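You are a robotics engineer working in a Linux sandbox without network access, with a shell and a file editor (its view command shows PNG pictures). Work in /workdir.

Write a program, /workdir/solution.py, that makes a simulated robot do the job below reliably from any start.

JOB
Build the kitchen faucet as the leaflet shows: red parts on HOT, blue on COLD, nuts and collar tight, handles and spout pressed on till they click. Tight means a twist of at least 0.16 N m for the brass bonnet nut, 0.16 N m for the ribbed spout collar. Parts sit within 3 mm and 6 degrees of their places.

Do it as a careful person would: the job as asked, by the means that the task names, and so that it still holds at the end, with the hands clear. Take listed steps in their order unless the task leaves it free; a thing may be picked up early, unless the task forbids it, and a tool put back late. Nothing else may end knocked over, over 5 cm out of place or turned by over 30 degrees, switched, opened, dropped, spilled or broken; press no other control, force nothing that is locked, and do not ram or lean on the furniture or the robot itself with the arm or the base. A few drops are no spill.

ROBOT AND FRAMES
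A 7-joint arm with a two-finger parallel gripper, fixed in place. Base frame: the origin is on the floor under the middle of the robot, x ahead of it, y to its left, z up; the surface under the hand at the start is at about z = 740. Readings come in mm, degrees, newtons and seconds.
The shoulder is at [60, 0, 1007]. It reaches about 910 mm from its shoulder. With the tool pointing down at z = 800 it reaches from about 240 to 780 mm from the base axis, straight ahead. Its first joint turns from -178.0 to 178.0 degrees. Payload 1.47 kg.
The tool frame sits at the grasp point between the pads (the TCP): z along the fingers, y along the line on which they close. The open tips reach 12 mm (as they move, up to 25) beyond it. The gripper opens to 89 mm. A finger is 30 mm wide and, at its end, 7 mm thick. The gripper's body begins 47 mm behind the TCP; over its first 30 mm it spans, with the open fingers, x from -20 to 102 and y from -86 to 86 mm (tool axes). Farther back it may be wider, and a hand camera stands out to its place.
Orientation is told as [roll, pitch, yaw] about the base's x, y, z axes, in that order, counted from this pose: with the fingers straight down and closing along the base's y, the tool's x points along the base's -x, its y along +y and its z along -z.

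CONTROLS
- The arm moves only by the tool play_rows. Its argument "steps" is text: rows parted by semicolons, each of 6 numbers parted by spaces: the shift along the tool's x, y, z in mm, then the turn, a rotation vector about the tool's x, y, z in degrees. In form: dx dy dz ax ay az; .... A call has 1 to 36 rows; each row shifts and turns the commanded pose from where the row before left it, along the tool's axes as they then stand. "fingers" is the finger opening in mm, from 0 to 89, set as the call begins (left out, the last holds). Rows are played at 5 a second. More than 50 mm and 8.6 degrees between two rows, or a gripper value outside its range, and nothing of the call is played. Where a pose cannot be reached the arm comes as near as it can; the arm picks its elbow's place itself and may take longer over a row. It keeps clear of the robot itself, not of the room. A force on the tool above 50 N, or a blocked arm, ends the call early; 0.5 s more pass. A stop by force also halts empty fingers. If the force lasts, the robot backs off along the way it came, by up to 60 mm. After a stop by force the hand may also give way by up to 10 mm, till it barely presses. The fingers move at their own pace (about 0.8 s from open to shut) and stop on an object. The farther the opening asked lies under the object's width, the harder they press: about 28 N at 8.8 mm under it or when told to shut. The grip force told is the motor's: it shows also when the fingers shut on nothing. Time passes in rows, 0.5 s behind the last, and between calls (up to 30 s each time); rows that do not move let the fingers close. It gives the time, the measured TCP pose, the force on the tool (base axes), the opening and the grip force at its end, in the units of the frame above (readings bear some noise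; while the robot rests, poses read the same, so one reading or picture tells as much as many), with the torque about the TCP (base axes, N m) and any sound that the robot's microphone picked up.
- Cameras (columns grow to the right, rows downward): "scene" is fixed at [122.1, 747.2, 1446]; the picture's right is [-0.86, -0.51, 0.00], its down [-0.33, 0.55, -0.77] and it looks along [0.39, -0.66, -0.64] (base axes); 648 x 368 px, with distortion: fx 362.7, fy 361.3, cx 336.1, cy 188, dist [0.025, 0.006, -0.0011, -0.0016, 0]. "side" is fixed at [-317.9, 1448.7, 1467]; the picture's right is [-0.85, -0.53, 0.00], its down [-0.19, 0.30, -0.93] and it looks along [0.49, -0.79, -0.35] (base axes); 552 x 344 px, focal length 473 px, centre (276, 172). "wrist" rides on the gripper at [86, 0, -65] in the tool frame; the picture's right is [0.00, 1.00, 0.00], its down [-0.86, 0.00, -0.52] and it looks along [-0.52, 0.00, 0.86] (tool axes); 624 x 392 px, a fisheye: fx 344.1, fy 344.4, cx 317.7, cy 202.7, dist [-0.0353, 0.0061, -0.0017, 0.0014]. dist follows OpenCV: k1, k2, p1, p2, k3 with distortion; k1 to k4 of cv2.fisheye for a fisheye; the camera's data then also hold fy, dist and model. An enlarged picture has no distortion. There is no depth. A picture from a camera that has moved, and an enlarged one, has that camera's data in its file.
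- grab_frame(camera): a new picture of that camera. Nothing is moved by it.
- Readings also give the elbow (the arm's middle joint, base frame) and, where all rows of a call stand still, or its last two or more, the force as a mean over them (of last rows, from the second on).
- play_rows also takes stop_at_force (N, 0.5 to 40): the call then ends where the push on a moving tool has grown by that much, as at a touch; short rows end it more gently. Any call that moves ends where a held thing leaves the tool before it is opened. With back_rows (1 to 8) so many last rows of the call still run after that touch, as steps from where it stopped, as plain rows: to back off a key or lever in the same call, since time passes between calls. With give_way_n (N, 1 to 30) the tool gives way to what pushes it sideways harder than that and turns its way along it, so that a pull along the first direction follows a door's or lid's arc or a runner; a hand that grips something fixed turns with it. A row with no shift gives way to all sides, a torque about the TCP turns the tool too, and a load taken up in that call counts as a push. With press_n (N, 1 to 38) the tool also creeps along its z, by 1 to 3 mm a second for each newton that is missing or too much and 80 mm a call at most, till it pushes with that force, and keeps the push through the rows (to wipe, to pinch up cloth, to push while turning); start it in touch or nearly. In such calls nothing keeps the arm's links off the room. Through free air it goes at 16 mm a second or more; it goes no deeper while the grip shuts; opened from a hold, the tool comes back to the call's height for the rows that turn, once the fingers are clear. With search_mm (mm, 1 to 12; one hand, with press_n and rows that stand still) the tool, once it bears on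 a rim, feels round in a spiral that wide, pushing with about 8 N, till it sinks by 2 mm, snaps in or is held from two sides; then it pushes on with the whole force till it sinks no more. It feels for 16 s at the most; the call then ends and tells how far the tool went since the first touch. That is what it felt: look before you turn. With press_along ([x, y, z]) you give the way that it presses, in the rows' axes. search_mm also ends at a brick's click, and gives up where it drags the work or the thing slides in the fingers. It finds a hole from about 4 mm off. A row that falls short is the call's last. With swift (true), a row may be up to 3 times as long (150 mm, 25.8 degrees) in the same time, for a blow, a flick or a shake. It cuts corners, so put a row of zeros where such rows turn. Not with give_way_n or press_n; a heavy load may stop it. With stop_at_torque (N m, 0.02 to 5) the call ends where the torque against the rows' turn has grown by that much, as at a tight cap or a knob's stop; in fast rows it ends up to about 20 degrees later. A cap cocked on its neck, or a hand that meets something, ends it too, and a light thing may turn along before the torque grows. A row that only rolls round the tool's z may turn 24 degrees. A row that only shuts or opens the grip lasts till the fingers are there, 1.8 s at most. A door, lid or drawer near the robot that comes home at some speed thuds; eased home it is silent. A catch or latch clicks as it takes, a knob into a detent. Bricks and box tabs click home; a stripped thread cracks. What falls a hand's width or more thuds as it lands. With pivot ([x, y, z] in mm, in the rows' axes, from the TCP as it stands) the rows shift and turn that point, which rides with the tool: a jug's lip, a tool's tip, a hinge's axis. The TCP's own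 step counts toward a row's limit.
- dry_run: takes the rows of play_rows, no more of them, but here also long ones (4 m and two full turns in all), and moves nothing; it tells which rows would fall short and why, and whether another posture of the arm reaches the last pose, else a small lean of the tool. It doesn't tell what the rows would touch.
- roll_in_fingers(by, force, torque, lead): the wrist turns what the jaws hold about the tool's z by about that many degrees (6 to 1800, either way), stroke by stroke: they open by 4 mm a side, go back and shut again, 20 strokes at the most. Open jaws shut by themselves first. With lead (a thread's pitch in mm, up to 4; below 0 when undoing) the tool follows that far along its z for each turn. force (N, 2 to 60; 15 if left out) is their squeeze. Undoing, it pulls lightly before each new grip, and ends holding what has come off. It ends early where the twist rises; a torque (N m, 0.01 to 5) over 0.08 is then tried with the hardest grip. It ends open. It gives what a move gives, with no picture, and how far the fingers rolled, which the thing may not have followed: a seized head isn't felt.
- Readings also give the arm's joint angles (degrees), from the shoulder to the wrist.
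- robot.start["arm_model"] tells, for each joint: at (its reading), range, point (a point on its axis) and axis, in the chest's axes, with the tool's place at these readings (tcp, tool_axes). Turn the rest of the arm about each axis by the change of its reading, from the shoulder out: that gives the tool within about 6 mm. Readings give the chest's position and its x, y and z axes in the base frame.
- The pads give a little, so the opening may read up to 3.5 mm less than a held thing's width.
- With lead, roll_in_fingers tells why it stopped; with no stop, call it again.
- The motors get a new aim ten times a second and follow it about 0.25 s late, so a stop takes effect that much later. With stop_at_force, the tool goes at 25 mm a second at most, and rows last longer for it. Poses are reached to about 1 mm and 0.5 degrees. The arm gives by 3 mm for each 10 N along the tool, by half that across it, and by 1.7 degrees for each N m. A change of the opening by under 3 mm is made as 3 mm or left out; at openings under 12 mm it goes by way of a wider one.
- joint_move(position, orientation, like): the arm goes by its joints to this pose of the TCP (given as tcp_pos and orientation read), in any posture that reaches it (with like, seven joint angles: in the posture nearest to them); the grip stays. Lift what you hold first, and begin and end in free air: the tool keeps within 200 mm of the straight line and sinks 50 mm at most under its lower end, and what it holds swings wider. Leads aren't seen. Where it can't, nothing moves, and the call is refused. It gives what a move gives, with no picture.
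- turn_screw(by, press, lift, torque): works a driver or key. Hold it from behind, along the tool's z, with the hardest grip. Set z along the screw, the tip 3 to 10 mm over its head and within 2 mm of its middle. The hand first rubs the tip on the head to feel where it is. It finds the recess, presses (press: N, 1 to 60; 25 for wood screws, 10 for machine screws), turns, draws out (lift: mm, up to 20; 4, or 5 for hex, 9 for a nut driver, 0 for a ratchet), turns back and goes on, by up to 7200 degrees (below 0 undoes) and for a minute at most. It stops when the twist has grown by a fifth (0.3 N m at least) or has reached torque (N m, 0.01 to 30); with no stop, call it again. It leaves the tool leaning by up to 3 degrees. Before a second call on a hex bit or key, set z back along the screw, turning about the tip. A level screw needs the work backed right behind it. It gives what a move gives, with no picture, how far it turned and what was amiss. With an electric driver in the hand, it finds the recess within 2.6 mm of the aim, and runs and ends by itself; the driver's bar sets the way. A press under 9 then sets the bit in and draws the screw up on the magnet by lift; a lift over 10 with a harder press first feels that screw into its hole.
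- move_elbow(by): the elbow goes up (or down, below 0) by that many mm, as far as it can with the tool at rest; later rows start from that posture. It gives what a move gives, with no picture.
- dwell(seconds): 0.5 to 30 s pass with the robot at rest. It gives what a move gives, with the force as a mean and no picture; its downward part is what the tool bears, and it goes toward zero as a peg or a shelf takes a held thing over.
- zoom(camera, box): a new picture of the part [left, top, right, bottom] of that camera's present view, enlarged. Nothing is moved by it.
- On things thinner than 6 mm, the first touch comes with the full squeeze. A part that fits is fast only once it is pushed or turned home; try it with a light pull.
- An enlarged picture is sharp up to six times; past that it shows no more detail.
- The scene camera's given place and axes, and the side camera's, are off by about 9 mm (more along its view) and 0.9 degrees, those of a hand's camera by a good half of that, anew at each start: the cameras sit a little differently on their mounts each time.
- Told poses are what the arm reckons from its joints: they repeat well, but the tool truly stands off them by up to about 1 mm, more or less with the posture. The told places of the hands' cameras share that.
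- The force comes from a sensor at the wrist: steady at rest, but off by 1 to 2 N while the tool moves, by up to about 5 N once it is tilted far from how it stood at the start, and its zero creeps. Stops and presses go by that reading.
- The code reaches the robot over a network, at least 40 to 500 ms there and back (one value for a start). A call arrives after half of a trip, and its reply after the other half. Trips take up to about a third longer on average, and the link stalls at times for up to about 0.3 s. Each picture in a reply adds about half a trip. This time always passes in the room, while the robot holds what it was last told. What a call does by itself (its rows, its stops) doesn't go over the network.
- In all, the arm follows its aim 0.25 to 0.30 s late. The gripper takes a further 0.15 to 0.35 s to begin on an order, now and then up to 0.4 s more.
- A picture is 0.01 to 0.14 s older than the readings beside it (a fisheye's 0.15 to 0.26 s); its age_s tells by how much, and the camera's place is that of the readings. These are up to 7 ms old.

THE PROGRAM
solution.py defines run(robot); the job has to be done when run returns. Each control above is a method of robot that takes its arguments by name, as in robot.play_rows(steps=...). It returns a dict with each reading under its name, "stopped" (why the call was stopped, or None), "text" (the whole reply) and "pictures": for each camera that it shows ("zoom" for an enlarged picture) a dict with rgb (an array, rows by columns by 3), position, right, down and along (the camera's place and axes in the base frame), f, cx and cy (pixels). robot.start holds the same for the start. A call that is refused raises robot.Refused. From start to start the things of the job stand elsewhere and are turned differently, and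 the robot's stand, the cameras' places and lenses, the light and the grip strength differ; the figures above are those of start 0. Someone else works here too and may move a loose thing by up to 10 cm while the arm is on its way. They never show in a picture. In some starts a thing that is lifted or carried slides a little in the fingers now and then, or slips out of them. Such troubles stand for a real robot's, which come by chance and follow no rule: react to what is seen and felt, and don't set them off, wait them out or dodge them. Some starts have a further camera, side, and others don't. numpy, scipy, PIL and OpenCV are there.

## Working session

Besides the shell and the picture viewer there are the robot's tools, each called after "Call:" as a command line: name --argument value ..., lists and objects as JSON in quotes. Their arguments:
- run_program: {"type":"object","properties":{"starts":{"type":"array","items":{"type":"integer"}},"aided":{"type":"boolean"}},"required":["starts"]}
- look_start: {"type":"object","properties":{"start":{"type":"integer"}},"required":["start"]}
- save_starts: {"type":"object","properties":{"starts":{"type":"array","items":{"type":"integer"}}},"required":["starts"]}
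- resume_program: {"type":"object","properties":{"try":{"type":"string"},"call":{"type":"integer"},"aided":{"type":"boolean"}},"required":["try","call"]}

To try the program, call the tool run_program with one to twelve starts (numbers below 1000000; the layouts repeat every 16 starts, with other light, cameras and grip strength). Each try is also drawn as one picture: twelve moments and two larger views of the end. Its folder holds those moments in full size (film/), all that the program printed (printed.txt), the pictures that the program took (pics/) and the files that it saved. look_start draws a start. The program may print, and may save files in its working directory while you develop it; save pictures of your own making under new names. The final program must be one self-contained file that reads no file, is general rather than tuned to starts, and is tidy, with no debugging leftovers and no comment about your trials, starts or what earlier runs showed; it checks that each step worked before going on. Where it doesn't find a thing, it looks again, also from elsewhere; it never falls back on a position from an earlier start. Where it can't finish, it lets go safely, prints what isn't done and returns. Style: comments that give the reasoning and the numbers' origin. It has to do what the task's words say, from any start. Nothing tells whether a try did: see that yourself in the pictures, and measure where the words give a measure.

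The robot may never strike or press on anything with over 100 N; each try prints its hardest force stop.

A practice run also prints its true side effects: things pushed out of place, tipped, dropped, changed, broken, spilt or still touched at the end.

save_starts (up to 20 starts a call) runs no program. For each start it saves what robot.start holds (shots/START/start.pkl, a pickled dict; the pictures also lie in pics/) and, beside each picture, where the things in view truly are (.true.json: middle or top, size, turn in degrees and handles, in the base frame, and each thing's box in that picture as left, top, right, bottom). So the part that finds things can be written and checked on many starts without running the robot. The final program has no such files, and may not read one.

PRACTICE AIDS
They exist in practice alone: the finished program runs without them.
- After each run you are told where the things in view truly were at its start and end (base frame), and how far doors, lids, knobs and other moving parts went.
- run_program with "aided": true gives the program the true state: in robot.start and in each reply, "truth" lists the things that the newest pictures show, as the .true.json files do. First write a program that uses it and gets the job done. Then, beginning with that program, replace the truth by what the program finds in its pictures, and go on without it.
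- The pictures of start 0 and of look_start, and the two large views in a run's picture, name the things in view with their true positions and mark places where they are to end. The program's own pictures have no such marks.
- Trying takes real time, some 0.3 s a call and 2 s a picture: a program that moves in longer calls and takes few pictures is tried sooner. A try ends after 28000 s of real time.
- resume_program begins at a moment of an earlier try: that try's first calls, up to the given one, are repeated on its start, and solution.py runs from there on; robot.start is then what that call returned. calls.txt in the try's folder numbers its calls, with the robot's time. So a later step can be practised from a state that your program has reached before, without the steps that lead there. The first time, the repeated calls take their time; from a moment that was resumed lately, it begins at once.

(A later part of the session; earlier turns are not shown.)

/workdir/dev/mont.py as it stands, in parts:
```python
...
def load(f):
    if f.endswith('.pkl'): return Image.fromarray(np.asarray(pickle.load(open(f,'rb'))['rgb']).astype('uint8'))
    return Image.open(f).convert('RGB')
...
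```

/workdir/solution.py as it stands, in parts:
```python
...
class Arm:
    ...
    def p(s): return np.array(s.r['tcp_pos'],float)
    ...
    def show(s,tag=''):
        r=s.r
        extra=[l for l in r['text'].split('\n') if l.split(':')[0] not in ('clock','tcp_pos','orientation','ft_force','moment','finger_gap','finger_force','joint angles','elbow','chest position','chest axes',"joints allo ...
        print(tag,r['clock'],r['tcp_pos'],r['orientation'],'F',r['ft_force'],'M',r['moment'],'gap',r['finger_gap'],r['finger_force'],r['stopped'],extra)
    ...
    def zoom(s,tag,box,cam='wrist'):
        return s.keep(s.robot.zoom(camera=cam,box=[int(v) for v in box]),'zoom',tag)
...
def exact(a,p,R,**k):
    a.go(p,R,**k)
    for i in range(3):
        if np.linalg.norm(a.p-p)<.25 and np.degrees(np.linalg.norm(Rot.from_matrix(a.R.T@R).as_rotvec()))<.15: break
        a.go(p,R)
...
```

View /tmp/a.png

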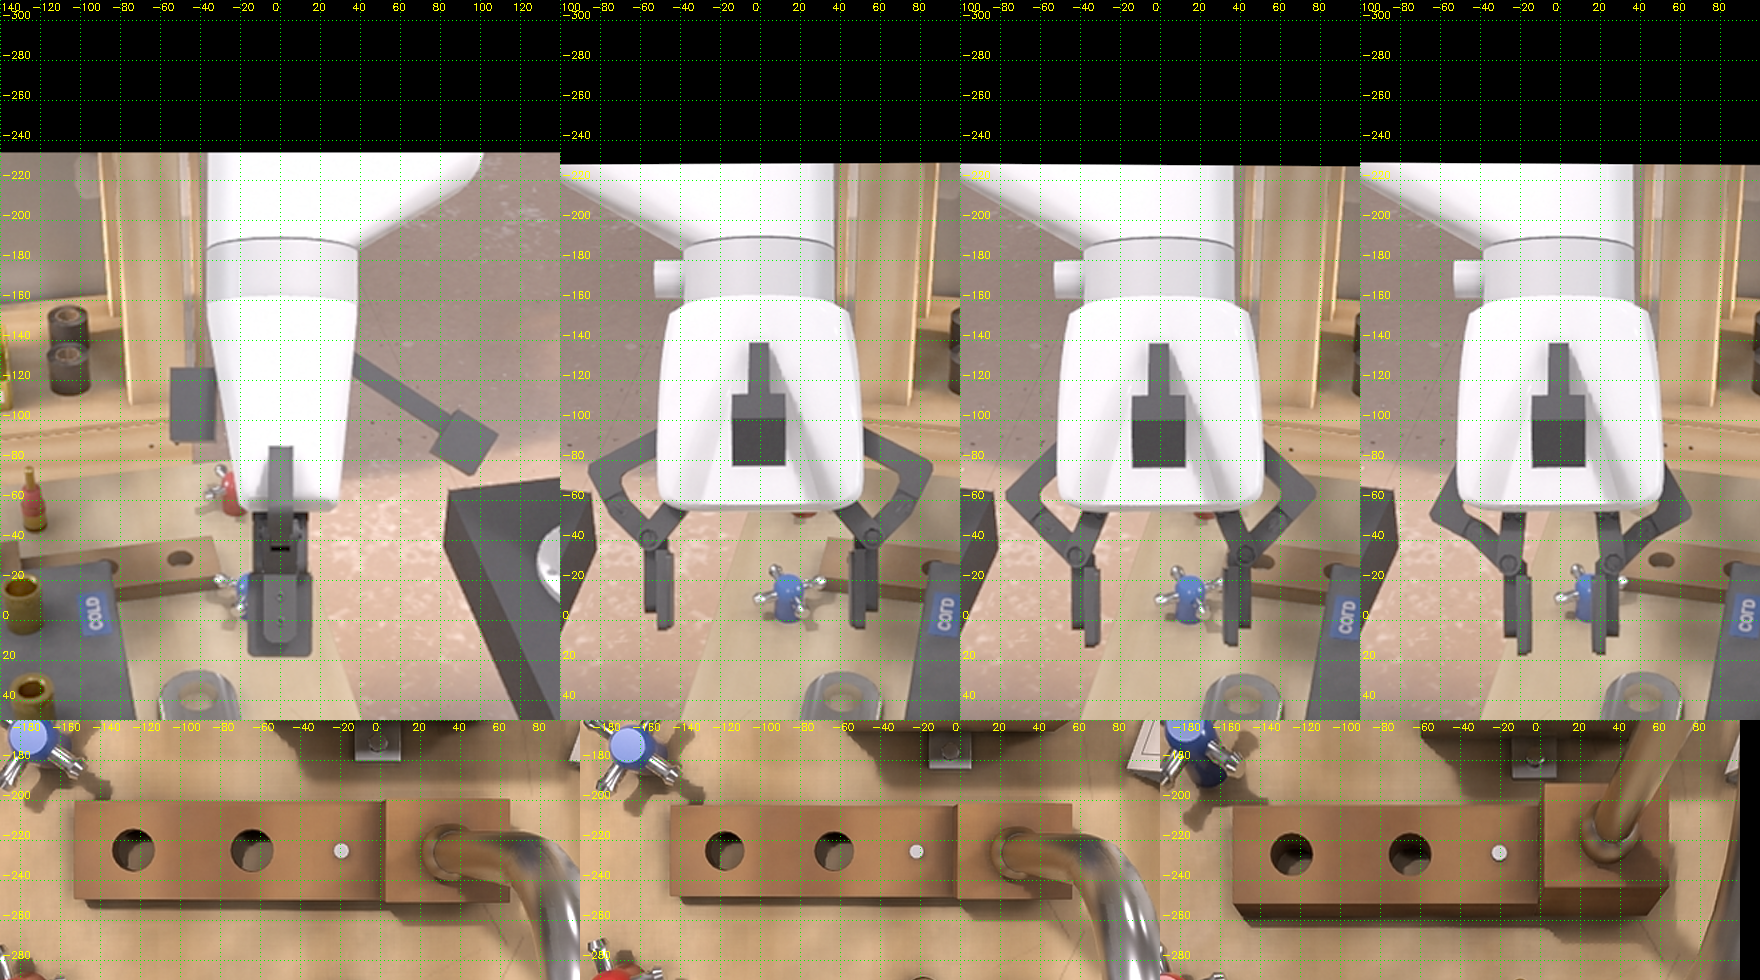

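```bash
mkdir -p /workdir/dev/src; cd /workdir; df -h . | tail -1
cat > dev/src/10_head.py <<'E'
"""Builds the kitchen faucet as its leaflet shows.

Order: deck plate, cartridges, nuts and collar, bell covers, handles, spout.
Every thing is found in the wrist camera's pictures by fitting its known edges.
Every move is checked against a model of the hand, the arm and the things found.
Units are mm, degrees, N and N m. A pose is a 4 x 4 matrix in the base frame.
"""
import itertools
import math
import re

import cv2
import numpy as np
from scipy.optimize import least_squares
from scipy.spatial.transform import Rotation

UP = np.array([0.0, 0.0, 1.0])
FINGERS_DOWN = np.diag([1.0, -1.0, -1.0])   # tool axes with the camera on the +x side
TOLD_ZERO = np.diag([-1.0, 1.0, -1.0])      # tool axes at the told orientation [0, 0, 0]
NOMINAL_BENCH = 740.0                       # from the task; measured once the deck is found


class Trouble(Exception):
    """A step did not work out; the caller may try it again."""


# ---------------------------------------------------------------- geometry

def turn(axis, degrees):
    return Rotation.from_euler(axis, degrees, degrees=True).as_matrix()


def pose(place=(0, 0, 0), axes=None):
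    result = np.eye(4)
    result[:3, 3] = place
    if axes is not None:
        result[:3, :3] = axes
    return result


def upright(x, y, z, yaw=0.0):
    return pose((x, y, z), turn('z', yaw))


def nudge(step):
    """The pose of a shift and a rotation vector."""
    return pose(step[:3], Rotation.from_rotvec(step[3:], degrees=True).as_matrix())


def shifted(frame, by):
    return pose(frame[:3, 3] + by, frame[:3, :3])


def inverse(frame):
    return pose(-frame[:3, :3].T @ frame[:3, 3], frame[:3, :3].T)


def carry(frame, points):
    return np.asarray(points, float) @ frame[:3, :3].T + frame[:3, 3]


def length(vectors):
    return np.linalg.norm(vectors, axis=-1)


def unit(vectors):
    return vectors / (length(vectors)[..., None] + 1e-12)


def wrap(degrees, period=360.0):
    return (degrees + period / 2) % period - period / 2


def bearing(vector):
    return math.degrees(math.atan2(vector[1], vector[0]))


def yaw_of(frame):
    return bearing(frame[:3, 0])


def lean_of(frame):
    return math.degrees(math.acos(np.clip(frame[2, 2], -1, 1)))


def apart(a, b):
    """Distance and angle between two poses."""
    angle = Rotation.from_matrix(a[:3, :3].T @ b[:3, :3]).magnitude()
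    return length(a[:3, 3] - b[:3, 3]), math.degrees(angle)


def tool_axes(heading, pitch=0.0):
    """The camera's side faces `heading`; pitch swings the fingers toward that side."""
    return turn('z', heading) @ FINGERS_DOWN @ turn('y', pitch)


def spread(reach, step):
    """Values from -reach to reach, through 0."""
    count = int(round(reach / step))
    return np.arange(-count, count + 1) * float(step)

E
cat > dev/src/20_solids.py <<'E'

# ---------------------------------------------------------------- solids

def block(middle, half, corner=0.0, axes=None):
    """A box whose upright edges are rounded: box, cylinder or slot-shaped plate."""
    return pose(middle, axes), np.array(half, float), corner


def drum(radius, bottom, top, x=0.0, y=0.0):
    return block((x, y, (bottom + top) / 2), (radius, radius, (top - bottom) / 2), radius)


def rod(start, end, radius):
    start, end = np.array(start, float), np.array(end, float)
    axes = Rotation.align_vectors([unit(end - start)], [UP])[0].as_matrix()
    return block((start + end) / 2, (radius, radius, length(end - start) / 2), radius, axes)


def placed(frame, blocks):
    return [(frame @ own, half, corner) for own, half, corner in blocks]


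def skin(blocks, spacing=9.0):
    """Points that cover the sides of some blocks."""
    points = []
    for frame, half, corner in blocks:
        flat = half[:2] - corner
        rim = [np.sign(d) * flat + corner * d for d in
               (turn('z', angle + 11.25)[:2, 0] for angle in np.arange(16) * 22.5)]
        rim = np.vstack([np.linspace(a, b, int(length(b - a) / spacing) + 1, endpoint=False)
                         for a, b in zip(rim, rim[1:] + rim[:1])])
        if half[:2].max() < spacing + 4:
            rim = rim[::2]
        for z in np.linspace(-half[2], half[2], int(half[2] / spacing) + 2):
            points.append(carry(frame, np.c_[rim, np.full(len(rim), z)]))
    return np.vstack(points)


class Solids:
    """Signed distances to a set of blocks."""

    def __init__(self, blocks):
        frames = np.array([inverse(b[0]) for b in blocks], np.float32)
        self.axes, self.offset = frames[:, :3, :3], frames[:, :3, 3:]
        self.corner = np.array([b[2] for b in blocks], np.float32)[:, None]
        self.half = np.array([b[1] for b in blocks], np.float32)[:, :, None]

    def each(self, points, chosen=slice(None)):
        local = np.abs(self.axes[chosen] @ points.T.astype(np.float32) + self.offset[chosen])
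        x, y, z = (local - self.half[chosen]).transpose(1, 0, 2)
        corner = self.corner[chosen]
        x, y = x + corner, y + corner
        side = np.hypot(np.maximum(x, 0), np.maximum(y, 0)) + np.minimum(np.maximum(x, y), 0) - corner
        return np.hypot(np.maximum(side, 0), np.maximum(z, 0)) + np.minimum(np.maximum(side, z), 0)

    def distance(self, points):
        # Blocks that cannot be the nearest for any point, or only from afar, are left out.
        middle = points.mean(0)
        from_middle = self.each(middle[None])[:, 0]
        chosen = from_middle <= max(from_middle.min(), length(points - middle).max() + 100)
        return self.each(points, chosen).min(0)

    def hide(self, points, eye):
        """Which points cannot be seen from the eye, by marching along their rays."""
        way, far = unit(eye - points), length(eye - points)
        gone, hidden = np.full(len(points), 1.0), np.zeros(len(points), bool)
        for _ in range(30):
            live = np.flatnonzero(~hidden & (gone < far))
            if not len(live):
                break
            gap = self.distance(points[live] + gone[live, None] * way[live])
            hidden[live] = gap < -0.4
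            gone[live] += np.maximum(gap, 1.5 + 0.05 * gone[live])
        return hidden


# ---------------------------------------------------------------- the hand

CAMERA_PLACE = np.array([86.0, 0.0, -65.0])       # in the tool frame, from the task
CAMERA_PITCH = 31.2                               # its view leans so far toward the fingers


def tip_reach(gap):
    """How far the tips pass the TCP. They swing on 55 mm links: 12 mm open, 25 mm shut."""
    return math.sqrt(55 ** 2 - (gap / 2 - 8.5) ** 2) - 30


def knuckle(gap):
    """y and z of the linkage's outer bend, measured in pictures at three openings."""
    return np.interp(gap, (0, 30, 62, 89), (48, 61, 73, 82)), np.interp(gap, (0, 30, 62, 89), (-37, -45, -56, -69))


def finger_blocks(gap):
    """What the fingers hide from the camera, in the tool frame, with a little to spare."""
    tip, (bend_y, bend_z) = tip_reach(gap), knuckle(gap)
    blocks = []
    for side in (1, -1):
        blocks += [block((0, side * (gap / 2 + 4.5), tip - 20), (15.5, 4, 20.5)),
                   block((0, side * (gap / 2 + 11), tip - 31), (13, 5, 23)),
                   rod((0, side * (gap / 2 + 13), tip - 45), (0, side * bend_y, bend_z), 12)]
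    return blocks


def hand_balls(gap):
    """The hand as balls (x, y, z, radius) in the tool frame, measured in pictures of it.

    The pads are exact. The other balls are about 3 mm too large, as room for error.
    """
    tip, (bend_y, bend_z) = tip_reach(gap), knuckle(gap)
    balls = []
    for side in (1, -1):
        for x, back in itertools.product((-15, -7.5, 0, 7.5, 15), (0, 10, 20, 30, 40)):
            if back == 0 or abs(x) == 15:
                balls += [(x, side * (gap / 2 + y), tip - back, 0) for y in (0, 7)]
        for x, back in itertools.product((-5, 5), (13, 22, 31)):
            balls.append((x, side * (gap / 2 + 9), tip - back, 5))
        balls += [(x, side * (gap / 2 + 11), tip - 45, 8) for x in (-8, 8)]
        joints = [(gap / 2 + 11, tip - 45), (bend_y, bend_z), (45, -84)]
        for a, b in zip(joints, joints[1:]):
            balls += [(0, side * y, z, 9) for y, z in np.linspace(a, b, 5)[1:]]
        balls.append((0, side * 45, -164, 14))                          # cable plug
    for z in (-58, -76, -95, -115, -135):                               # tapering body
        half = np.interp(z, (-150, -47), (37.5, 21)) - 9
        balls += [(x, y, z, 12) for x in (-half, half) for y in np.linspace(-41, 41, 6)]
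        balls += [(0, y, z, 12) for y in (-41, 41)]
    balls += [(-44, y, z, 16) for y in (-8, 8) for z in (-92, -110)]    # box on the far side
    balls += [(x, 0, z, 11) for x, z in np.linspace((42, -118), (74, -94), 4)]
    balls += [(89, 0, -76, 26)]                                         # camera
    balls += [(0, 0, z, 43) for z in (-150, -175, -200, -225, -250)]    # flange and last link
    return np.array(balls, float)


class Kinematics:
    """The arm's posture for a tool pose, with the elbow straight above the reach."""

    def __init__(self, start):
        model = start['arm_model']
        chest = pose(start['chest position'], np.array(start['chest axes']).T)
        self.points = carry(chest, model['point'])
        self.axes = unit(np.array(model['axis']) @ chest[:3, :3].T)
        self.tool = chest @ pose(model['tcp'], np.array(model['tool_axes']).T)
        self.at = np.radians(model['at'])
        self.limits = np.array(model['range'])
        self.shoulder = self.points[1]

    def forward(self, angles):
        count = len(angles)
        rotation, shift = np.tile(np.eye(3), (count, 1, 1)), np.zeros((count, 3))
        points, axes = [], []
        for joint in range(7):
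            points.append(rotation @ self.points[joint] + shift)
            axes.append(rotation @ self.axes[joint])
            change = (angles[:, joint] - self.at[joint])[:, None] * self.axes[joint]
            rotation = rotation @ Rotation.from_rotvec(change).as_matrix()
            shift = points[-1] - rotation @ self.points[joint]
        return (rotation @ self.tool[:3, :3], rotation @ self.tool[:3, 3] + shift,
                np.stack(points, 1), np.stack(axes, 1))

    def solve(self, poses):
        """Joint angles, whether they reach each pose, and the places of the joints."""
        poses = np.asarray(poses)
        out = poses[:, :3, 3] - 247 * poses[:, :3, 2] - self.shoulder     # 247: TCP to wrist
        azimuth = np.arctan2(out[:, 1], out[:, 0])
        facing = np.arctan2(poses[:, 0, 1], -poses[:, 1, 1])
        angles = np.tile(np.radians([0.0, 15, 0, 100, 0, 55, 0]), (len(poses), 1))
        angles[:, 0] = azimuth
        angles[:, 6] = wrap(azimuth - facing, 2 * np.pi)
        lever = 200.0                                                     # weighs radians against mm
        for _ in range(22):
            rotation, place, points, axes = self.forward(angles)
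            twist = Rotation.from_matrix(poses[:, :3, :3] @ rotation.transpose(0, 2, 1)).as_rotvec()
            error = np.c_[poses[:, :3, 3] - place, lever * twist]
            if np.abs(error).max() < 0.2:
                break
            slope = np.concatenate([np.cross(axes, place[:, None] - points), lever * axes], 2)
            slope[:, 2] = 0
            step = np.linalg.solve(slope @ slope.transpose(0, 2, 1) + 60 * np.eye(7), slope @ error[..., None])[..., 0]
            angles += step / np.maximum(1, np.abs(step).max(1, keepdims=True) / 0.4)
            angles[:, 3] = np.maximum(angles[:, 3], math.radians(STRETCHED))
        angles = np.degrees(angles)
        within = (angles > self.limits[:, 0] + 8) & (angles < self.limits[:, 1] - 8)
        return angles, (length(error) < 1) & within.all(1), points


STRETCHED = 33.0    # elbow angle 10 degrees short of the longest reach of the arm's model

E
cat > dev/src/30_shapes.py <<'E'

# ---------------------------------------------------------------- the things
# All sizes were measured in enlarged pictures. A thing's origin is the middle of its foot.
# A curve is (points, tangents, radii): a sharp edge has radius 0; a round bar is given
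# by its axis, because its outline depends on where it is seen from.

def ring(radius, z, x=0.0, y=0.0, start=0.0, span=360.0):
    count = int(span / 360 * (20 + 1.2 * radius))
    angle = np.radians(start + (np.arange(count) + 0.5) * span / count)
    cos, sin, zero = np.cos(angle), np.sin(angle), np.zeros(count)
    return np.c_[x + radius * cos, y + radius * sin, zero + z], np.c_[-sin, cos, zero], zero


def line(start, end, count, radius=0.0):
    start, end = np.array(start, float), np.array(end, float)
    points = start + ((np.arange(count) + 0.5) / count)[:, None] * (end - start)
    return points, np.tile(unit(end - start), (count, 1)), np.full(count, float(radius))


def outline(corners, spacing):
    corners = np.array(corners, float)
    return [line(a, b, max(2, int(length(b - a) / spacing))) for a, b in zip(corners, np.roll(corners, -1, 0))]


def oblong(x, y, z, half_x, half_y, spacing):
    return outline([(x + i * half_x, y + j * half_y, z) for i, j in ((1, 1), (-1, 1), (-1, -1), (1, -1))], spacing)


class Shape:
    def __init__(self, curves, blocks, period=0.0):
        """period: the turn about z after which it looks the same; 0 for a round thing."""
        self.points, self.tangents, self.radii = (np.concatenate(c) for c in zip(*curves))
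        self.blocks, self.period = blocks, period
        self.solids = Solids(blocks)
        self.skin = skin(blocks, 9.0 if np.ptp(self.points, axis=0).max() < 300 else 40.0)
        self.middle = (self.skin.min(0) + self.skin.max(0)) / 2
        self.height = self.skin[:, 2].max()

    def edges(self, eye):
        """Points and tangents of the edges that face an eye in the thing's own frame."""
        bar = self.radii > 0
        aside = unit(np.cross(self.tangents, self.points - eye)) * self.radii[:, None]
        points = np.vstack([self.points + aside, (self.points - aside)[bar]])
        tangents = np.vstack([self.tangents, self.tangents[bar]])
        seen = ~self.solids.hide(points, eye) & (length(np.cross(tangents, unit(points - eye))) > 0.25)
        return points[seen], tangents[seen]


DECK_HEIGHT = 80.0       # its top over the bench
VALVE_SPACING = 101.6    # middle pipe to valve pipes
VALVE_TOP, MIDDLE_TOP = 33.4, 35.5
LABEL_X = -48.0
SPOUT_BEND, SPOUT_STEM = 55.0, 153.0    # radius of the gooseneck, and the height where it begins


def deck_shape():
    """Origin on the top, at the middle pipe. The labels lie toward -x."""
    curves = [ring(13.67, MIDDLE_TOP), ring(9.6, MIDDLE_TOP)]
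    blocks = [block((0, 0, -10), (64, 158, 10)), drum(13.6, 0, MIDDLE_TOP), block((0, 0, -76), (12, 182, 4))]
    for y in (VALVE_SPACING, -VALVE_SPACING):
        curves += [ring(13.67, VALVE_TOP, y=y), ring(11.7, VALVE_TOP, y=y)] + oblong(LABEL_X, y, 0, 10, 22, 3)
        blocks += [drum(13.6, 0, VALVE_TOP, y=y), block((0, np.sign(y) * 147, -50), (61, 11, 30))]
    return Shape(curves, blocks, 360)


def holder_shape():
    """Origin under the spout's hole; the strip with the two empty holes runs toward -x."""
    curves = oblong(0, 0, 50, 29, 24, 4) + [ring(10.5, 25, x=-92), ring(10.5, 25, x=-152)]
    curves += [line((-30, y, 25), (-180, y, 25), 25) for y in (-24, 24)] + [line((-180, -24, 25), (-180, 24, 25), 10)]
    return Shape(curves, [block((0, 0, 25), (29, 24, 25)), block((-104, 0, 12.5), (76, 24, 12.5))], 360)


def leaflet_shape():
    """An A3 board that leans back toward +x on a flat foot. Origin: middle of its front edge."""
    back, top = 134.0, 265.0
    lean = turn('y', math.degrees(math.atan2(back, top)))
    face = block(np.array([back / 2, 0, top / 2]) + 5 * lean[:, 0], (5, 210, 148.5), axes=lean)
    return Shape(outline([(0, -210, 0), (0, 210, 0), (back, 210, top), (back, -210, top)], 10), [face], 360)


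def plate_shape():
    curves = [ring(14.5, 12, x=x) for x in (-VALVE_SPACING, 0, VALVE_SPACING)]
    curves += [line((-100, y, 11), (100, y, 11), 20) for y in (-27.3, 27.3)]
    curves += [ring(27.3, 11, 100, 0, -90, 180), ring(27.3, 11, -100, 0, 90, 180)]
    return Shape(curves, [block((0, 0, 5.5), (128, 28, 5.5), 28)], 180)


def cartridge_shape():
    curves = [ring(3, 62), ring(10.15, 26.3), ring(10.15, 19), ring(10.1, 6.5), ring(10.15, 4),
              line((0, 0, 2), (0, 0, 26), 8, 10.1), line((0, 0, 27), (0, 0, 42), 8, 8), line((0, 0, 45), (0, 0, 61), 8, 4)]
    return Shape(curves, [drum(10.1, 0, 26.3), drum(8, 26.3, 43), drum(4, 43, 61.5)])


def nut_shape():
    corners = [turn('z', 60 * k) @ (19.65, 0, 15) for k in range(6)]
    slabs = [block((0, 0, 7.5), (9.8, 17, 7.5), axes=turn('z', 60 * k)) for k in range(3)]
    return Shape([ring(8.7, 15)] + outline(corners, 2.4), slabs, 60)


def collar_shape():
    return Shape([ring(19, 30), ring(10.5, 30)], [drum(19, 0, 30)])


def bell_shape():
    return Shape([ring(8.7, 36), ring(16, 36), ring(22.5, 31)],
                 [drum(24.5, 0, 24), drum(22.5, 24, 31), drum(16, 31, 36)])


def handle_shape():
    curves, blocks = [ring(9, 33), ring(12, 29)], [drum(12, 0, 29), drum(9, 29, 33)]
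    for k in range(4):
        way = turn('z', 90 * k)[:, 0]
        hub = 25 * UP
        curves += [line(hub + 13 * way, hub + 22 * way, 5, 4.2), line(hub + 24.5 * way, hub + 26.5 * way, 1, 5.2)]
        blocks += [rod(hub + 11 * way, hub + 23 * way, 4.2), rod(hub + 23 * way, hub + 29 * way, 5)]
    return Shape(curves, blocks, 90)


def spout_shape():
    """Origin at the tip of the spigot; the gooseneck bends toward +x."""
    bend = [np.array([SPOUT_BEND * (1 - math.cos(a)), 0, SPOUT_STEM + SPOUT_BEND * math.sin(a)])
            for a in np.radians(np.arange(0, 181, 15))]
    mouth = 2 * SPOUT_BEND
    curves = [line((0, 0, 66), bend[0], 22, 9), line((mouth, 0, 125), (mouth, 0, 139), 4, 12)]
    curves += [line(a, b, 3, 9) for a, b in zip(bend, bend[1:])]
    blocks = [drum(8.5, 0, 50), drum(12, 50, 62), drum(9, 62, SPOUT_STEM), drum(9, 139, SPOUT_STEM, x=mouth),
              drum(12, 125, 139, x=mouth)] + [rod(a, b, 9) for a, b in zip(bend[::2], bend[2::2])]
    return Shape(curves, blocks, 360)


SHAPES = {'deck': deck_shape(), 'holder': holder_shape(), 'leaflet': leaflet_shape(), 'plate': plate_shape(),
          'cartridge': cartridge_shape(), 'nut': nut_shape(), 'collar': collar_shape(), 'bell': bell_shape(),
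          'handle': handle_shape(), 'spout': spout_shape()}


class Thing:
    def __init__(self, kind, frame, colour=None):
        self.kind, self.frame, self.colour = kind, frame, colour
        self.shape = SHAPES[kind]
        self.fitted = False

    def __str__(self):
        return f'{self.colour} {self.kind}' if self.colour else self.kind

    @property
    def middle(self):
        return carry(self.frame, self.shape.middle)

    @property
    def blocks(self):
        return placed(self.frame, self.shape.blocks)

E
cat > dev/src/40_vision.py <<'E'

# ---------------------------------------------------------------- pictures

class View:
    """A wrist picture with its camera, and the tool's pose and opening at that time."""

    def __init__(self, picture, tool, gap, mount):
        self.rgb = np.ascontiguousarray(picture['rgb'], np.uint8)
        self.size = np.array(self.rgb.shape[1::-1])
        left, _, right = np.linalg.svd(np.c_[picture['right'], picture['down'], picture['along']])
        self.told = pose(picture['position'], left @ right)
        self.focal = np.array([picture['f'], picture.get('fy', picture['f'])])
        self.centre = np.array([picture['cx'], picture['cy']])
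        self.fisheye = picture['dist'] if picture.get('model') == 'fisheye' else None
        self.tool, self.fingers = tool, placed(tool, finger_blocks(gap))
        self.smooth = cv2.GaussianBlur(self.rgb.astype(np.float32), (0, 0), 0.8)
        self.fields = {}
        self.set_mount(mount)

    def set_mount(self, mount):
        """mount: how the camera truly stands off its told pose (shift, rotation vector)."""
        self.camera = self.told @ nudge(mount)
        self.eye = self.camera[:3, 3]

    def project(self, points):
        local = (points - self.eye) @ self.camera[:3, :3]
        if self.fisheye is None:
            return local[..., :2] / np.maximum(local[..., 2:], 1) * self.focal + self.centre
        off = np.hypot(local[..., 0], local[..., 1]) + 1e-9
        angle = np.arctan2(off, local[..., 2])
        bent = angle * np.polyval(np.r_[self.fisheye[::-1], 1], angle ** 2)
        return local[..., :2] * (bent / off)[..., None] * self.focal + self.centre

    def inside(self, pixels):
        return ((pixels > 3) & (pixels < self.size - 4)).all(-1)

    def scale_at(self, point):
        """Pixels per mm."""
        return self.focal[0] / length(point - self.eye)

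    def sample(self, image, pixels):
        pixels = pixels.astype(np.float32)
        return cv2.remap(image, pixels[..., 0], pixels[..., 1], cv2.INTER_LINEAR, borderMode=cv2.BORDER_REPLICATE)

    def sees(self, points, blocks=()):
        seen = self.inside(self.project(points))
        if seen.any():
            seen[seen] = ~Solids(self.fingers + list(blocks)).hide(points[seen], self.eye)
        return seen

    def edges(self, shape, frame, blocks=()):
        """The shape's edges that this picture shows, in the shape's own frame."""
        points, tangents = shape.edges(carry(inverse(frame), self.eye))
        seen = self.sees(carry(frame, points), blocks)
        return points[seen], tangents[seen]

    def normals(self, points, tangents):
        pixels = self.project(points)
        along = unit(self.project(points + 0.5 * tangents) - pixels)
        return pixels, np.stack([-along[..., 1], along[..., 0]], -1)

    def field(self, shrink):
        if shrink not in self.fields:
            self.fields[shrink] = edge_field(cv2.resize(self.rgb, None, fx=1 / shrink, fy=1 / shrink,
                                                        interpolation=cv2.INTER_AREA))
        return self.fields[shrink]

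    def nearest_edges(self, points, tangents, reach):
        """For each model point the best edge within `reach` pixels: place, normal and weight."""
        pixels, normals = self.normals(points, tangents)
        steps = spread(reach + 1, 0.5)
        profile = self.sample(self.smooth, pixels[:, None] + steps[:, None] * normals[:, None])
        slope = length(profile[:, 2:] - profile[:, :-2])
        before, here, after, steps = slope[:, :-2], slope[:, 1:-1], slope[:, 2:], steps[2:-2]
        merit = ((here >= before) & (here > after)) * np.sqrt(here) * np.exp(-(steps / reach) ** 2)
        best = np.arange(len(points)), merit.argmax(1)
        before, here, after = before[best], here[best], after[best]
        offset = steps[best[1]] + np.clip(0.25 * (before - after) / np.minimum(before - 2 * here + after, -1e-6), -0.3, 0.3)
        return pixels + offset[:, None] * normals, normals, (merit[best] > 0) * here / (here + 10)


def edge_field(image):
    """Edge direction at each pixel as (cos 2a, sin 2a), fading to 0 where there is no edge.

    Chrome is lighter or darker than the bench as the light falls, so the sign of an
    edge is ignored. A step of about 3 grey levels a pixel counts half.
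    """
    image = cv2.GaussianBlur(image.astype(np.float32), (0, 0), 0.7)
    dx, dy = cv2.Sobel(image, -1, 1, 0, scale=1 / 8), cv2.Sobel(image, -1, 0, 1, scale=1 / 8)
    xx, yy, xy = (dx * dx).sum(2), (dy * dy).sum(2), (dx * dy).sum(2)
    # Dividing by the energy round about keeps the flanks of a strong edge from counting as edge.
    total = np.maximum(xx + yy, cv2.GaussianBlur(xx + yy, (0, 0), 1.5)) + 3 * 3.0 ** 2
    return np.dstack([(xx - yy) / total, 2 * xy / total])


def doubled(normals):
    return np.stack([normals[..., 0] ** 2 - normals[..., 1] ** 2, 2 * normals[..., 0] * normals[..., 1]], -1)


def agreement(shape, views, frame, shifts, blocks=(), grain=1.0):
    """How well the pictures show the shape at `frame` moved by each shift: 1 at best, 0 by chance.

    grain (mm) is the error that may be left. A shape that is mostly hidden scores low.
    """
    total, count = np.zeros(len(shifts)), 0
    for view in views:
        points, tangents = view.edges(shape, frame, blocks)
        if not len(points):
            continue
        points = carry(frame, points)
        wanted = doubled(view.normals(points, tangents @ frame[:3, :3].T)[1])
        shrink = max(1, round(grain * view.scale_at(points.mean(0)) / 1.2))
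        pixels = view.project(points + shifts[:, None])
        found = view.sample(view.field(shrink), (pixels + 0.5) / shrink - 0.5)
        total += ((found * wanted).sum(2) * view.inside(pixels)).sum(1)
        count += len(points)
    return total / max(count, 0.5 * len(shape.points))


def search(shape, views, frames, shifts, blocks=(), grain=1.0):
    """The best of all frames and shifts, with its score."""
    scores = np.array([agreement(shape, views, frame, shifts, blocks, grain) for frame in frames])
    which, shift = np.unravel_index(scores.argmax(), scores.shape)
    return shifted(frames[which], shifts[shift]), scores.max()


def lattice(xs=(0,), ys=(0,), zs=(0,)):
    return np.array(list(itertools.product(xs, ys, zs)), float)


def turned(frame, angles):
    return [frame @ upright(0, 0, 0, angle) for angle in angles]


def fit(shape, views, frame, leeway, blocks=(), reaches=(2.0, 1.0, 0.6), pivot=None, mount=None):
    """Moves the shape onto the nearest edges. Returns its pose and the camera's mount.

    leeway: how far it may well move along and about the axes of `pivot` (its own frame if
    left out); 0 holds it. reaches: how far an edge is looked for in each round, in mm.
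    If a mount is given, it is fitted too.
    """
    pivot = frame if pivot is None else pivot
    start = inverse(pivot) @ frame
    first = np.r_[np.zeros(6), np.zeros(6) if mount is None else mount]
    leeway = np.r_[leeway, np.zeros(6) if mount is None else MOUNT_LEEWAY]
    free = leeway > 0

    def unpack(values):
        state = first.copy()
        state[free] = values
        if mount is not None:
            for view in views:
                view.set_mount(state[6:])
        return pivot @ nudge(state[:6]) @ start, state[6:]

    def misses(values, matches):
        now = unpack(values)[0]
        return np.concatenate([values / leeway[free]] + [
            2 * weight * ((view.project(carry(now, points)) - pixels) * normals).sum(1)
            for view, points, pixels, normals, weight in matches])

    values = first[free]
    for reach in reaches:
        now, matches = unpack(values)[0], []
        for view in views:
            points, tangents = view.edges(shape, now, blocks)
            if len(points):
                pixels = max(1.5, reach * view.scale_at(carry(now, points.mean(0))))
                matches.append((view, points) + view.nearest_edges(carry(now, points), tangents @ now[:3, :3].T, pixels))
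        values = least_squares(misses, values, args=(matches,), loss='cauchy', f_scale=1.5, max_nfev=25).x
    return unpack(values)


MOUNT_LEEWAY = (5, 5, 8, 0.6, 0.6, 0.6)     # what the task tells of the hand camera's error
ON_BENCH = (5, 5, 0, 0, 0, 10)


def tints(rgb):
    """How red and how blue each pixel is: about 1 on the painted parts, 0 or less on wood, brass and grey."""
    red, green, blue = np.moveaxis(np.log(rgb.astype(np.float32) + 6), -1, 0)
    return {'red': np.minimum(red - 2 * green + blue, 1.5 * (red - green)),
            'blue': np.minimum(blue - red, 2.5 * (blue - green))}


class Plan:
    """A level grid over the bench, onto which pictures are redrawn as if from straight above."""

    def __init__(self, frame, xs, ys):
        self.step = xs[1] - xs[0]
        self.frame = frame
        self.points = carry(frame, np.stack(np.meshgrid(xs, ys, [0.0]), -1)[:, :, 0]).astype(np.float32)

    def draw(self, view, height):
        return view.sample(view.rgb, view.project(self.points + height * UP))

    def seen(self, view, height, blocks=()):
        coarse = self.points[::6, ::6] + height * UP
        seen = view.sees(coarse.reshape(-1, 3), blocks).reshape(coarse.shape[:2]).astype(np.float32)
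        return cv2.resize(seen, self.points.shape[1::-1])

    def peaks(self, score, spacing, floor, most):
        size = 2 * int(spacing / self.step) + 1
        rows, columns = np.nonzero((score == cv2.dilate(score, np.ones((size, size), np.uint8))) & (score > floor))
        order = np.argsort(-score[rows, columns])[:most]
        return [self.points[r, c].astype(float) for r, c in zip(rows[order], columns[order])]


def spot_deck(view):
    """The deck's rough pose from its red and blue labels, and the side (+1, -1 in y) that is HOT."""
    below = upright(view.eye[0], view.eye[1], NOMINAL_BENCH + DECK_HEIGHT)
    plan = Plan(below, spread(520, 2), spread(520, 2))
    tint, seen = tints(plan.draw(view, 0)), plan.seen(view, 0)
    spots = {}
    for colour, image in tint.items():
        image = np.clip(image, 0, 0.6) * seen
        spots[colour] = plan.peaks(cv2.GaussianBlur(image, (0, 0), 4) - cv2.GaussianBlur(image, (0, 0), 14), 20, 0.08, 12)
    found = [(0.0, None, 0)]
    for red, blue in itertools.product(spots['red'], spots['blue']):
        if abs(length(red - blue) - 2 * VALVE_SPACING) < 20:
            for side in (1, -1):
                frame = upright(*(red + blue) / 2, bearing(side * (red - blue)) - 90) @ pose((-LABEL_X, 0, 0))
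                frame, score = search(SHAPES['deck'], [view], turned(frame, spread(3, 1.5)),
                                      lattice(spread(8, 1.5), spread(8, 1.5), spread(16, 4)), grain=2)
                found.append((score, frame, side))
    return max(found, key=lambda item: item[0])

E
cat > dev/src/50_motion.py <<'E'

# ---------------------------------------------------------------- moving

class Arm:
    """Plans and plays moves that keep the hand, the arm and what it holds off the known things."""

    def __init__(self, robot, obstacles):
        self.robot, self.obstacles = robot, obstacles
        self.reading = robot.start
        self.kinematics = Kinematics(robot.start)
        self.mount = np.zeros(6)
        self.lens = robot.start['pictures']['wrist']
        self.start = self.pose
        self.load = None        # (thing, its pose in the tool frame)

    @property
    def pose(self):
        return pose(self.reading['tcp_pos'], turn('xyz', self.reading['orientation']) @ TOLD_ZERO)

    @property
    def gap(self):
        return self.reading['finger_gap']

    def call(self, control, **arguments):
        self.reading = getattr(self.robot, control)(**arguments)
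        return self.reading

    # Poses are interpolated round the shoulder, and the heading is counted from the line of
    # reach. So a move neither cuts through the robot nor winds the last joint past its end.

    def polar(self, frame):
        out = frame[:3, 3] - self.kinematics.shoulder
        heading, pitch, roll = Rotation.from_matrix(frame[:3, :3] @ FINGERS_DOWN).as_euler('ZYX', degrees=True)
        return np.array([length(out[:2]), bearing(out), frame[2, 3], wrap(heading - bearing(out)), -pitch, roll])

    def from_polar(self, values):
        reach, azimuth, z, heading, pitch, roll = np.atleast_2d(values).T
        frames = np.tile(np.eye(4), (len(z), 1, 1))
        frames[:, :3, :3] = turn('ZYX', np.c_[azimuth + heading, -pitch, roll]) @ FINGERS_DOWN
        frames[:, :2, 3] = self.kinematics.shoulder[:2] + (reach * [np.cos(np.radians(azimuth)), np.sin(np.radians(azimuth))]).T
        frames[:, 2, 3] = z
        return frames

    def course(self, stops, step, angle):
        """Poses along some stops (polar), at most `step` mm and `angle` degrees apart."""
        values = []
        for a, b in zip(stops, stops[1:]):
            change = b - a
            way = length([change[0], math.radians(change[1]) * max(a[0], b[0]), change[2]])
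            swing = length([change[1] + change[3], change[4], change[5]])
            values += list(np.linspace(a, b, math.ceil(max(way / step, swing / angle, 1e-9)) + 1)[1:])
        return self.from_polar(values)

    def room(self, frames, gap, solids, load=None, joints=None):
        """The least distance to the solids at each pose; of the forearm too if its joints are given."""
        frames, balls = np.asarray(frames), hand_balls(gap)
        if load is not None:
            balls = np.vstack([balls, np.pad(carry(load[1], load[0].shape.skin), ((0, 0), (0, 1)))])
        points = balls[:, :3] @ frames[:, :3, :3].transpose(0, 2, 1) + frames[:, None, :3, 3]
        radii = balls[:, 3]
        if joints is not None:
            wrist, elbow, flange = joints[:, 5], joints[:, 3], frames[:, :3, 3] - 215 * frames[:, :3, 2]
            links = [wrist + share * (elbow - wrist) for share in np.linspace(0, 1, 8)] + [(wrist + flange) / 2]
            points, radii = np.concatenate([points, np.stack(links, 1)], 1), np.r_[radii, np.full(len(links), 62.0)]
        gaps = [solids.distance(some.reshape(-1, 3)).reshape(len(some), -1)
                for some in np.array_split(points, math.ceil(len(points) / 6))]
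        return (np.vstack(gaps) - radii).min(1)

    def clearance(self, frames, gap, solids, load=None):
        """As room(), but -inf where the arm does not reach."""
        _, reached, joints = self.kinematics.solve(frames)
        result = np.full(len(frames), -np.inf)
        if reached.any():
            result[reached] = self.room(np.asarray(frames)[reached], gap, solids, load, joints[reached])
        return result

    def routes(self, a, b):
        """Ways from a to b (polar), the simple and low ones first."""
        yield [a, b]
        lowest = min(a[2], b[2])
        for reach, height in sorted(itertools.product((900, 620, 520, 420), range(860, 1130, 40)),
                                    key=lambda item: item[1] - 0.3 * min(item[0], 700)):
            if height > lowest:
                over_a, over_b = (np.r_[min(p[0], reach), p[1], max(p[2], height), p[3:]] for p in (a, b))
                yield [a, over_a, over_b, b]
                yield [a, np.r_[a[:2], over_a[2:]], over_a, over_b, np.r_[b[:2], over_b[2:]], b]
        dice = np.random.default_rng(0)
        for _ in range(150):
            vias = [p + dice.uniform((-200, -12, 0, -30, -20, 0), (60, 12, 260, 30, 20, 0)) for p in (a, b)]
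            yield [a] + vias + [b]

    def route(self, goal, gap):
        """The first way that keeps 25 mm of room, less only near ends that have less themselves."""
        solids, start = self.obstacles(), self.pose
        at_ends = self.room([start, goal], gap, solids, self.load)
        for stops in self.routes(self.polar(start), self.polar(goal)):
            frames = self.course(stops, 15, 6)
            needed = np.minimum.reduce([np.full(len(frames), 25.0)] + [
                room - 2 + 0.1 * length(frames[:, :3, 3] - end[:3, 3]) for room, end in zip(at_ends, (start, goal))])
            if (self.room(frames[::4], gap, solids, self.load) >= needed[::4]).all():
                if (self.clearance(frames, gap, solids, self.load) >= needed - 4).all():
                    return stops
        raise Trouble('no free way')

    def play(self, frames, **options):
        """Plays poses as rows. Returns why it was stopped, if it was."""
        for first in range(0, len(frames), 36):
            rows, last = [], self.pose if first == 0 else frames[first - 1]
            for frame in frames[first:first + 36]:
                step = inverse(last) @ frame
                rows.append(np.r_[step[:3, 3], Rotation.from_matrix(step[:3, :3]).as_rotvec(degrees=True)])
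                last = frame
            self.call('play_rows', steps='; '.join(' '.join(f'{v:.3f}' for v in row) for row in rows), **options)
            if self.reading['stopped']:
                return self.reading['stopped']
        return None

    def straight(self, goal, step=20.0, **options):
        start = self.pose
        way, angle = apart(start, goal)
        swing = Rotation.from_matrix(start[:3, :3].T @ goal[:3, :3]).as_rotvec()
        shares = np.linspace(0, 1, math.ceil(max(way / step, angle / 5, 1)) + 1)[1:]
        return self.play([pose(start[:3, 3] + share * (goal - start)[:3, 3],
                               start[:3, :3] @ Rotation.from_rotvec(share * swing).as_matrix())
                          for share in shares], **options)

    def travel(self, goal, gap=None):
        """Goes to a pose by a free way, setting the fingers as it starts."""
        options = {} if gap is None else {'fingers': float(gap)}
        stops = self.route(goal, max(self.gap, gap or 0))
        stopped = self.play(self.course(stops, 35, 8), **options)
        if stopped:
            raise Trouble(f'the move was stopped: {stopped}')
        way, angle = apart(self.pose, goal)
        if way > 40 or angle > 10:
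            raise Trouble('the arm fell short')
        if way > 3 or angle > 1.5:
            self.straight(goal)

    def take_posture(self, goal):
        """By the joints, into the posture that the plans assume. Only for free air."""
        angles = self.kinematics.solve([goal])[0][0]
        told = Rotation.from_matrix(goal[:3, :3] @ TOLD_ZERO).as_euler('xyz', degrees=True)
        self.call('joint_move', position=goal[:3, 3].tolist(), orientation=told.tolist(), like=angles.tolist())

    def look(self, points=None):
        """A wrist picture; enlarged round some points if they are given."""
        self.call('dwell', seconds=0.5)         # a picture is up to 0.26 s old
        if points is None:
            picture = self.robot.grab_frame(camera='wrist')['pictures']['wrist']
        else:
            whole = self.expected_view()
            pixels = whole.project(points)
            middle = np.clip((pixels.min(0) + pixels.max(0)) / 2, 52, whole.size - 52)
            half = max(52, np.ptp(pixels, axis=0).max() / 2 + 4)        # 52: six times, the sharpest
            box = np.r_[np.maximum(middle - half, 0), np.minimum(middle + half, whole.size)]
            picture = self.robot.zoom(camera='wrist', box=[int(v) for v in box])['pictures']['zoom']
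        return View(picture, self.pose, self.gap, self.mount)

    def expected_view(self):
        """The camera as it stands now, for working out where things will show."""
        view = View(self.lens, self.pose, self.gap, self.mount)
        view.told = self.pose @ inverse(self.start) @ view.told
        view.set_mount(self.mount)
        return view

    def viewpoint(self, target, distances, cost, blocks=(), gap=89.0):
        """The free and reachable pose of least cost(heading, pitch, way to the eye) that sees the target."""
        azimuth, options = bearing(target - self.kinematics.shoulder), []
        for heading, pitch, aim, distance in itertools.product(spread(150, 30), range(-15, 61, 15), (0, -15), distances):
            axes = tool_axes(azimuth + heading, pitch)
            back = -axes @ turn('y', -CAMERA_PITCH - aim)[:, 2]
            price = cost(heading, pitch, back) + 0.2 * abs(aim) + 0.1 * abs(distance - distances[0])
            options.append((price, target + distance * back, axes))
        options.sort(key=lambda option: option[0])
        solids, screens = self.obstacles(), Solids(blocks) if len(blocks) else None
        for first in range(0, len(options), 40):
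            batch = options[first:first + 40]
            frames = [pose(eye - axes @ CAMERA_PLACE, axes) for _, eye, axes in batch]
            for (_, eye, _), frame, room in zip(batch, frames, self.clearance(frames, gap, solids)):
                if room > 20 and not (screens and screens.hide(target + lattice((-15, 15), (-15, 15)), eye).any()):
                    return frame
        raise Trouble('no place to look from')


def from_above(heading, pitch, back):
    """Cost of a viewpoint: steep views with the wrist little turned are best."""
    return math.degrees(math.acos(min(1, back[2]))) + 0.08 * abs(heading)

E
cat > dev/src/60_bench.py <<'E'

# ---------------------------------------------------------------- knowing the bench

class Bench:
    """What stands where, and the looking that finds it out."""

    def __init__(self, robot):
        self.arm = Arm(robot, self.solids)
        self.things = []
        self.level = NOMINAL_BENCH
        self.deck = self.hot_side = None
        self.mapped = False

    def blocks(self, without=()):
        held = self.arm.load and self.arm.load[0]
        return [b for thing in self.things if thing is not held and thing not in without for b in thing.blocks]

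    def solids(self, without=()):
        # Until the tall things are mapped, all is taken to be as tall as the leaflet. After
        # that the bench is set 6 mm low, so that tips meant to be near it do not count as a hit.
        top = self.level + (-6 if self.mapped else SHAPES['leaflet'].height)
        return Solids(self.blocks(without) + [block((0, 0, top - 500), (3000, 3000, 500))])

    def find_deck(self):
        """Sweeps round the robot from high up until the deck shows."""
        arm = self.arm
        here = arm.polar(arm.pose)[1]
        arm.take_posture(arm.from_polar([400, here, 1130, 0, 30, 0])[0])
        for reach, pitch in ((420, 42), (480, 58)):
            for azimuth in sorted((10, 50, -35, 90, -75), key=lambda a: abs(a - here) + 2 * abs(a)):
                arm.travel(arm.from_polar([reach, azimuth, 1130, 0, pitch, 0])[0], 89)
                score, frame, side = spot_deck(arm.look())
                if score > 0.25 and self.calibrate(frame):
                    self.hot_side = side
                    return
        raise Trouble('the deck was not found')

    def calibrate(self, frame):
        """Fits the deck's pose and the camera's mount together, from views turned and tilted against each other."""
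        arm, shape, views = self.arm, SHAPES['deck'], []
        mount, leeway = np.zeros(6), (20, 20, 20, 0, 0, 5)
        for wanted_heading, wanted_pitch in ((0, 30), (0, 0), (60, 45), (120, 15), (0, 60), (-60, 15), (-120, 0)):
            target = carry(frame, (-20, 0, 15))
            arm.travel(arm.viewpoint(target, (300, 350, 400), lambda heading, pitch, back:
                                     0.5 * abs(heading - wanted_heading) + abs(pitch - wanted_pitch)))
            view = arm.look(carry(frame, lattice((-75, 30), (-140, 140), (0, 35))))
            views.append(view)
            # Each view is first matched by itself, since the mount's error may shift it by 15 mm.
            own, _ = search(shape, [view], turned(frame, spread(2, 1)),
                            lattice(spread(16, 2), spread(16, 2), spread(12, 4)), grain=2.5)
            own, _ = fit(shape, [view], own, (5, 5, 8, 1, 1, 2), reaches=(2.5, 1.5, 1))
            if agreement(shape, [view], own, lattice())[0] < 0.35:
                views.pop()
                if not views:
                    return False
                continue
            view.matched = view.project(carry(own, shape.points))
            frame, mount = join_views(views, frame, mount)
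            arm.mount = mount
        frame, arm.mount = fit(shape, views, frame, leeway, reaches=(1.2, 0.8), mount=mount)
        if len(views) < 4 or agreement(shape, views, frame, lattice())[0] < 0.4:
            arm.mount = np.zeros(6)
            return False
        self.deck = Thing('deck', frame)
        self.things = [self.deck]
        self.level = frame[2, 3] - DECK_HEIGHT
        return True

    def tour(self, spots):
        """Whole pictures from above some spots, given in the deck's frame."""
        views = []
        for x, y in spots:
            target = carry(self.deck.frame, (x, y, -DECK_HEIGHT))
            self.arm.travel(self.arm.viewpoint(target, (390, 440, 500, 560), from_above), 89)
            views.append(self.arm.look())
        return views


def join_views(views, frame, mount):
    """The deck's pose and the mount that best explain where each view shows the deck."""
    points = SHAPES['deck'].points

    def misses(values):
        now = carry(frame @ upright(*values[:4]), points[::8])
        for view in views:
            view.set_mount(values[4:])
        return np.concatenate([values[4:] / MOUNT_LEEWAY] + [(view.project(now) - view.matched[::8]).ravel() for view in views])

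    values = least_squares(misses, np.r_[np.zeros(4), mount], loss='soft_l1', f_scale=2).x
    misses(values)
    return frame @ upright(*values[:4]), values[4:]


SURVEY = ((-140, 280), (-140, 0), (-140, -280), (130, -330), (130, 0), (130, 300))

E
cat > dev/hooks.py <<'E'

# ---- dev hooks
import pickle as _pk, time as _tm
_N=[0]
_look=Arm.look
def _look2(self,*a,**k):
    v=_look(self,*a,**k); _N[0]+=1
    d={k:getattr(v,k) for k in ('told','focal','centre','fisheye','tool')}
    d.update(gap=self.gap,mount=self.mount.copy(),png=cv2.imencode('.png',v.rgb)[1])
    _pk.dump(d,open('view%03d.pkl'%_N[0],'wb')); v.number=_N[0]
    return v
Arm.look=_look2
_call=Arm.call
VERBOSE=[False]
def _call2(self,control,**k):
    r=_call(self,control,**k)
    if VERBOSE[0] or (r['stopped'] and 'as much as was asked' not in r['stopped']): show(self,control+' '+str({a:b for a,b in k.items() if a!='steps'}))
    return r
Arm.call=_call2
def show(arm,tag=''):
    r=arm.reading
    extra=[l[:260] for l in r['text'].split('\n') if l.split(':')[0] not in ('clock','tcp_pos','orientation','ft_force','moment','finger_gap','finger_force','joint angles','elbow','chest position','chest axes',"joints allow a turn about the tool's z of",'stops so far') and 'as much as was asked' not in l]
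    print(' ',tag,r['clock'],r['tcp_pos'],r['orientation'],'F',r['ft_force'],'M',r['moment'],'gap',r['finger_gap'],r['finger_force'],'STOP' if r['stopped'] else '',extra or '')
np.set_printoptions(precision=2,suppress=True,linewidth=200)
E
cat > dev/build.sh <<'E'
#!/bin/bash
cd /workdir; cat dev/src/*.py > dev/prog.py; cat dev/prog.py "$@" > solution.py; python3 -m py_compile solution.py
E
chmod +x dev/build.sh
cat > dev/t1.py <<'E'
def run(robot):
    b=Bench(robot); t=_tm.process_time()
    b.find_deck(); print('deck',b.deck.frame[:3,3],yaw_of(b.deck.frame),b.hot_side,'mount',b.arm.mount,'views',_N[0],'cpu',round(_tm.process_time()-t),b.arm.reading['clock'])
    v=b.tour(SURVEY); print(b.arm.reading['joint angles'])
    _pk.dump(dict(deck=b.deck.frame,mount=b.arm.mount,views=[x.number for x in v]),open('state.pkl','wb'))
E
dev/build.sh dev/hooks.py dev/t1.py
cat > /tmp/k.py <<'E'
import sys,time,pickle; sys.path.insert(0,'/workdir/dev')
t=time.time()
from prog import *
print(time.time()-t)
np.set_printoptions(precision=1,suppress=True,linewidth=200)
d=pickle.load(open('/workdir/shots/11/start.pkl','rb')); K=Kinematics(d)
P=[pose(d['tcp_pos'],TOLD_ZERO),pose([479.8,159.9,1099.7],tool_axes(0,15)),pose([881,-274,760],tool_axes(-18.5,45)),pose([875,-272,765],tool_axes(-18.5,45)),pose([860,-268,770],tool_axes(-18.5,45)),pose([760,0,765],tool_axes(90,0)),pose([300,0,765],tool_axes(-150,0))]
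t=time.time(); a,ok,j=K.solve(P); print(a,ok,time.time()-t)
for s in range(16):
    d=pickle.load(open(f'/workdir/shots/{s}/start.pkl','rb')); v=View(d['pictures']['wrist'],pose(d['tcp_pos'],TOLD_ZERO),89,np.zeros(6))
    t=time.time(); sc,f,side=spot_deck(v); print(s,round(sc,2),f is not None and (f[:3,3],round(yaw_of(f),1)),side,round(time.time()-t,1))
E
python3 /tmp/k.py
```

```text
/dev/vda        252G  1.6G   80G   2% /
1.031057596206665
[[  47.3    2.6    0.    95.5    0.    81.9 -132.7]
 [  23.7  -16.8    0.   116.6   -6.5   66.5   25.6]
 [ -18.4   87.9    0.    33.    -0.1   18.4    0.2]
 [ -18.4   81.9    0.    39.1   -0.1   13.9    0.2]
 [ -18.5   74.     0.    53.4    0.1    7.6   -0.1]
 [   0.    62.1    0.    54.9    0.    63.1  -90. ]
 [   0.1  -16.4    0.   175.1    0.    21.2  150. ]] [ True  True False  True  True  True False] 0.0356135368347168
0 0.58 (array([525.7,  94.1, 824. ]), 0.6) 1 2.0
1 0.65 (array([471. , 109.3, 824. ]), -0.6) 1 1.3
2 0.67 (array([327.6, 414.2, 820. ]), 45.0) 1 2.3
3 0.63 (array([ 521.9, -374.6,  820. ]), -45.0) 1 4.0
4 0.0 False 0 0.1
5 0.52 (array([419.1, 344.8, 812. ]), 43.9) 1 1.0
6 0.72 (array([405.6, 488.7, 816. ]), 45.8) 1 1.8
7 0.63 (array([530.2,   0.2, 816. ]), 0.0) 1 8.7
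8 0.65 (array([439.3, 381.3, 824. ]), 45.4) 1 4.2
9 0.73 (array([371.5, 454.7, 812. ]), 45.0) 1 3.8
10 0.74 (array([581.4, 174.9, 820. ]), 45.4) 1 2.9
11 0.24 (array([763.2,  82.4, 836. ]), -57.0) -1 3.1
12 0.29 (array([720.8, 586.7, 808. ]), -156.4) -1 5.6
13 0.53 (array([618.7,  59.4, 824. ]), 0.6) 1 4.9
14 0.17 (array([552.2, 684.5, 836. ]), -30.1) -1 1.2
15 0.7 (array([586.5, -34.7, 808. ]), 0.6) 1 1.8
```

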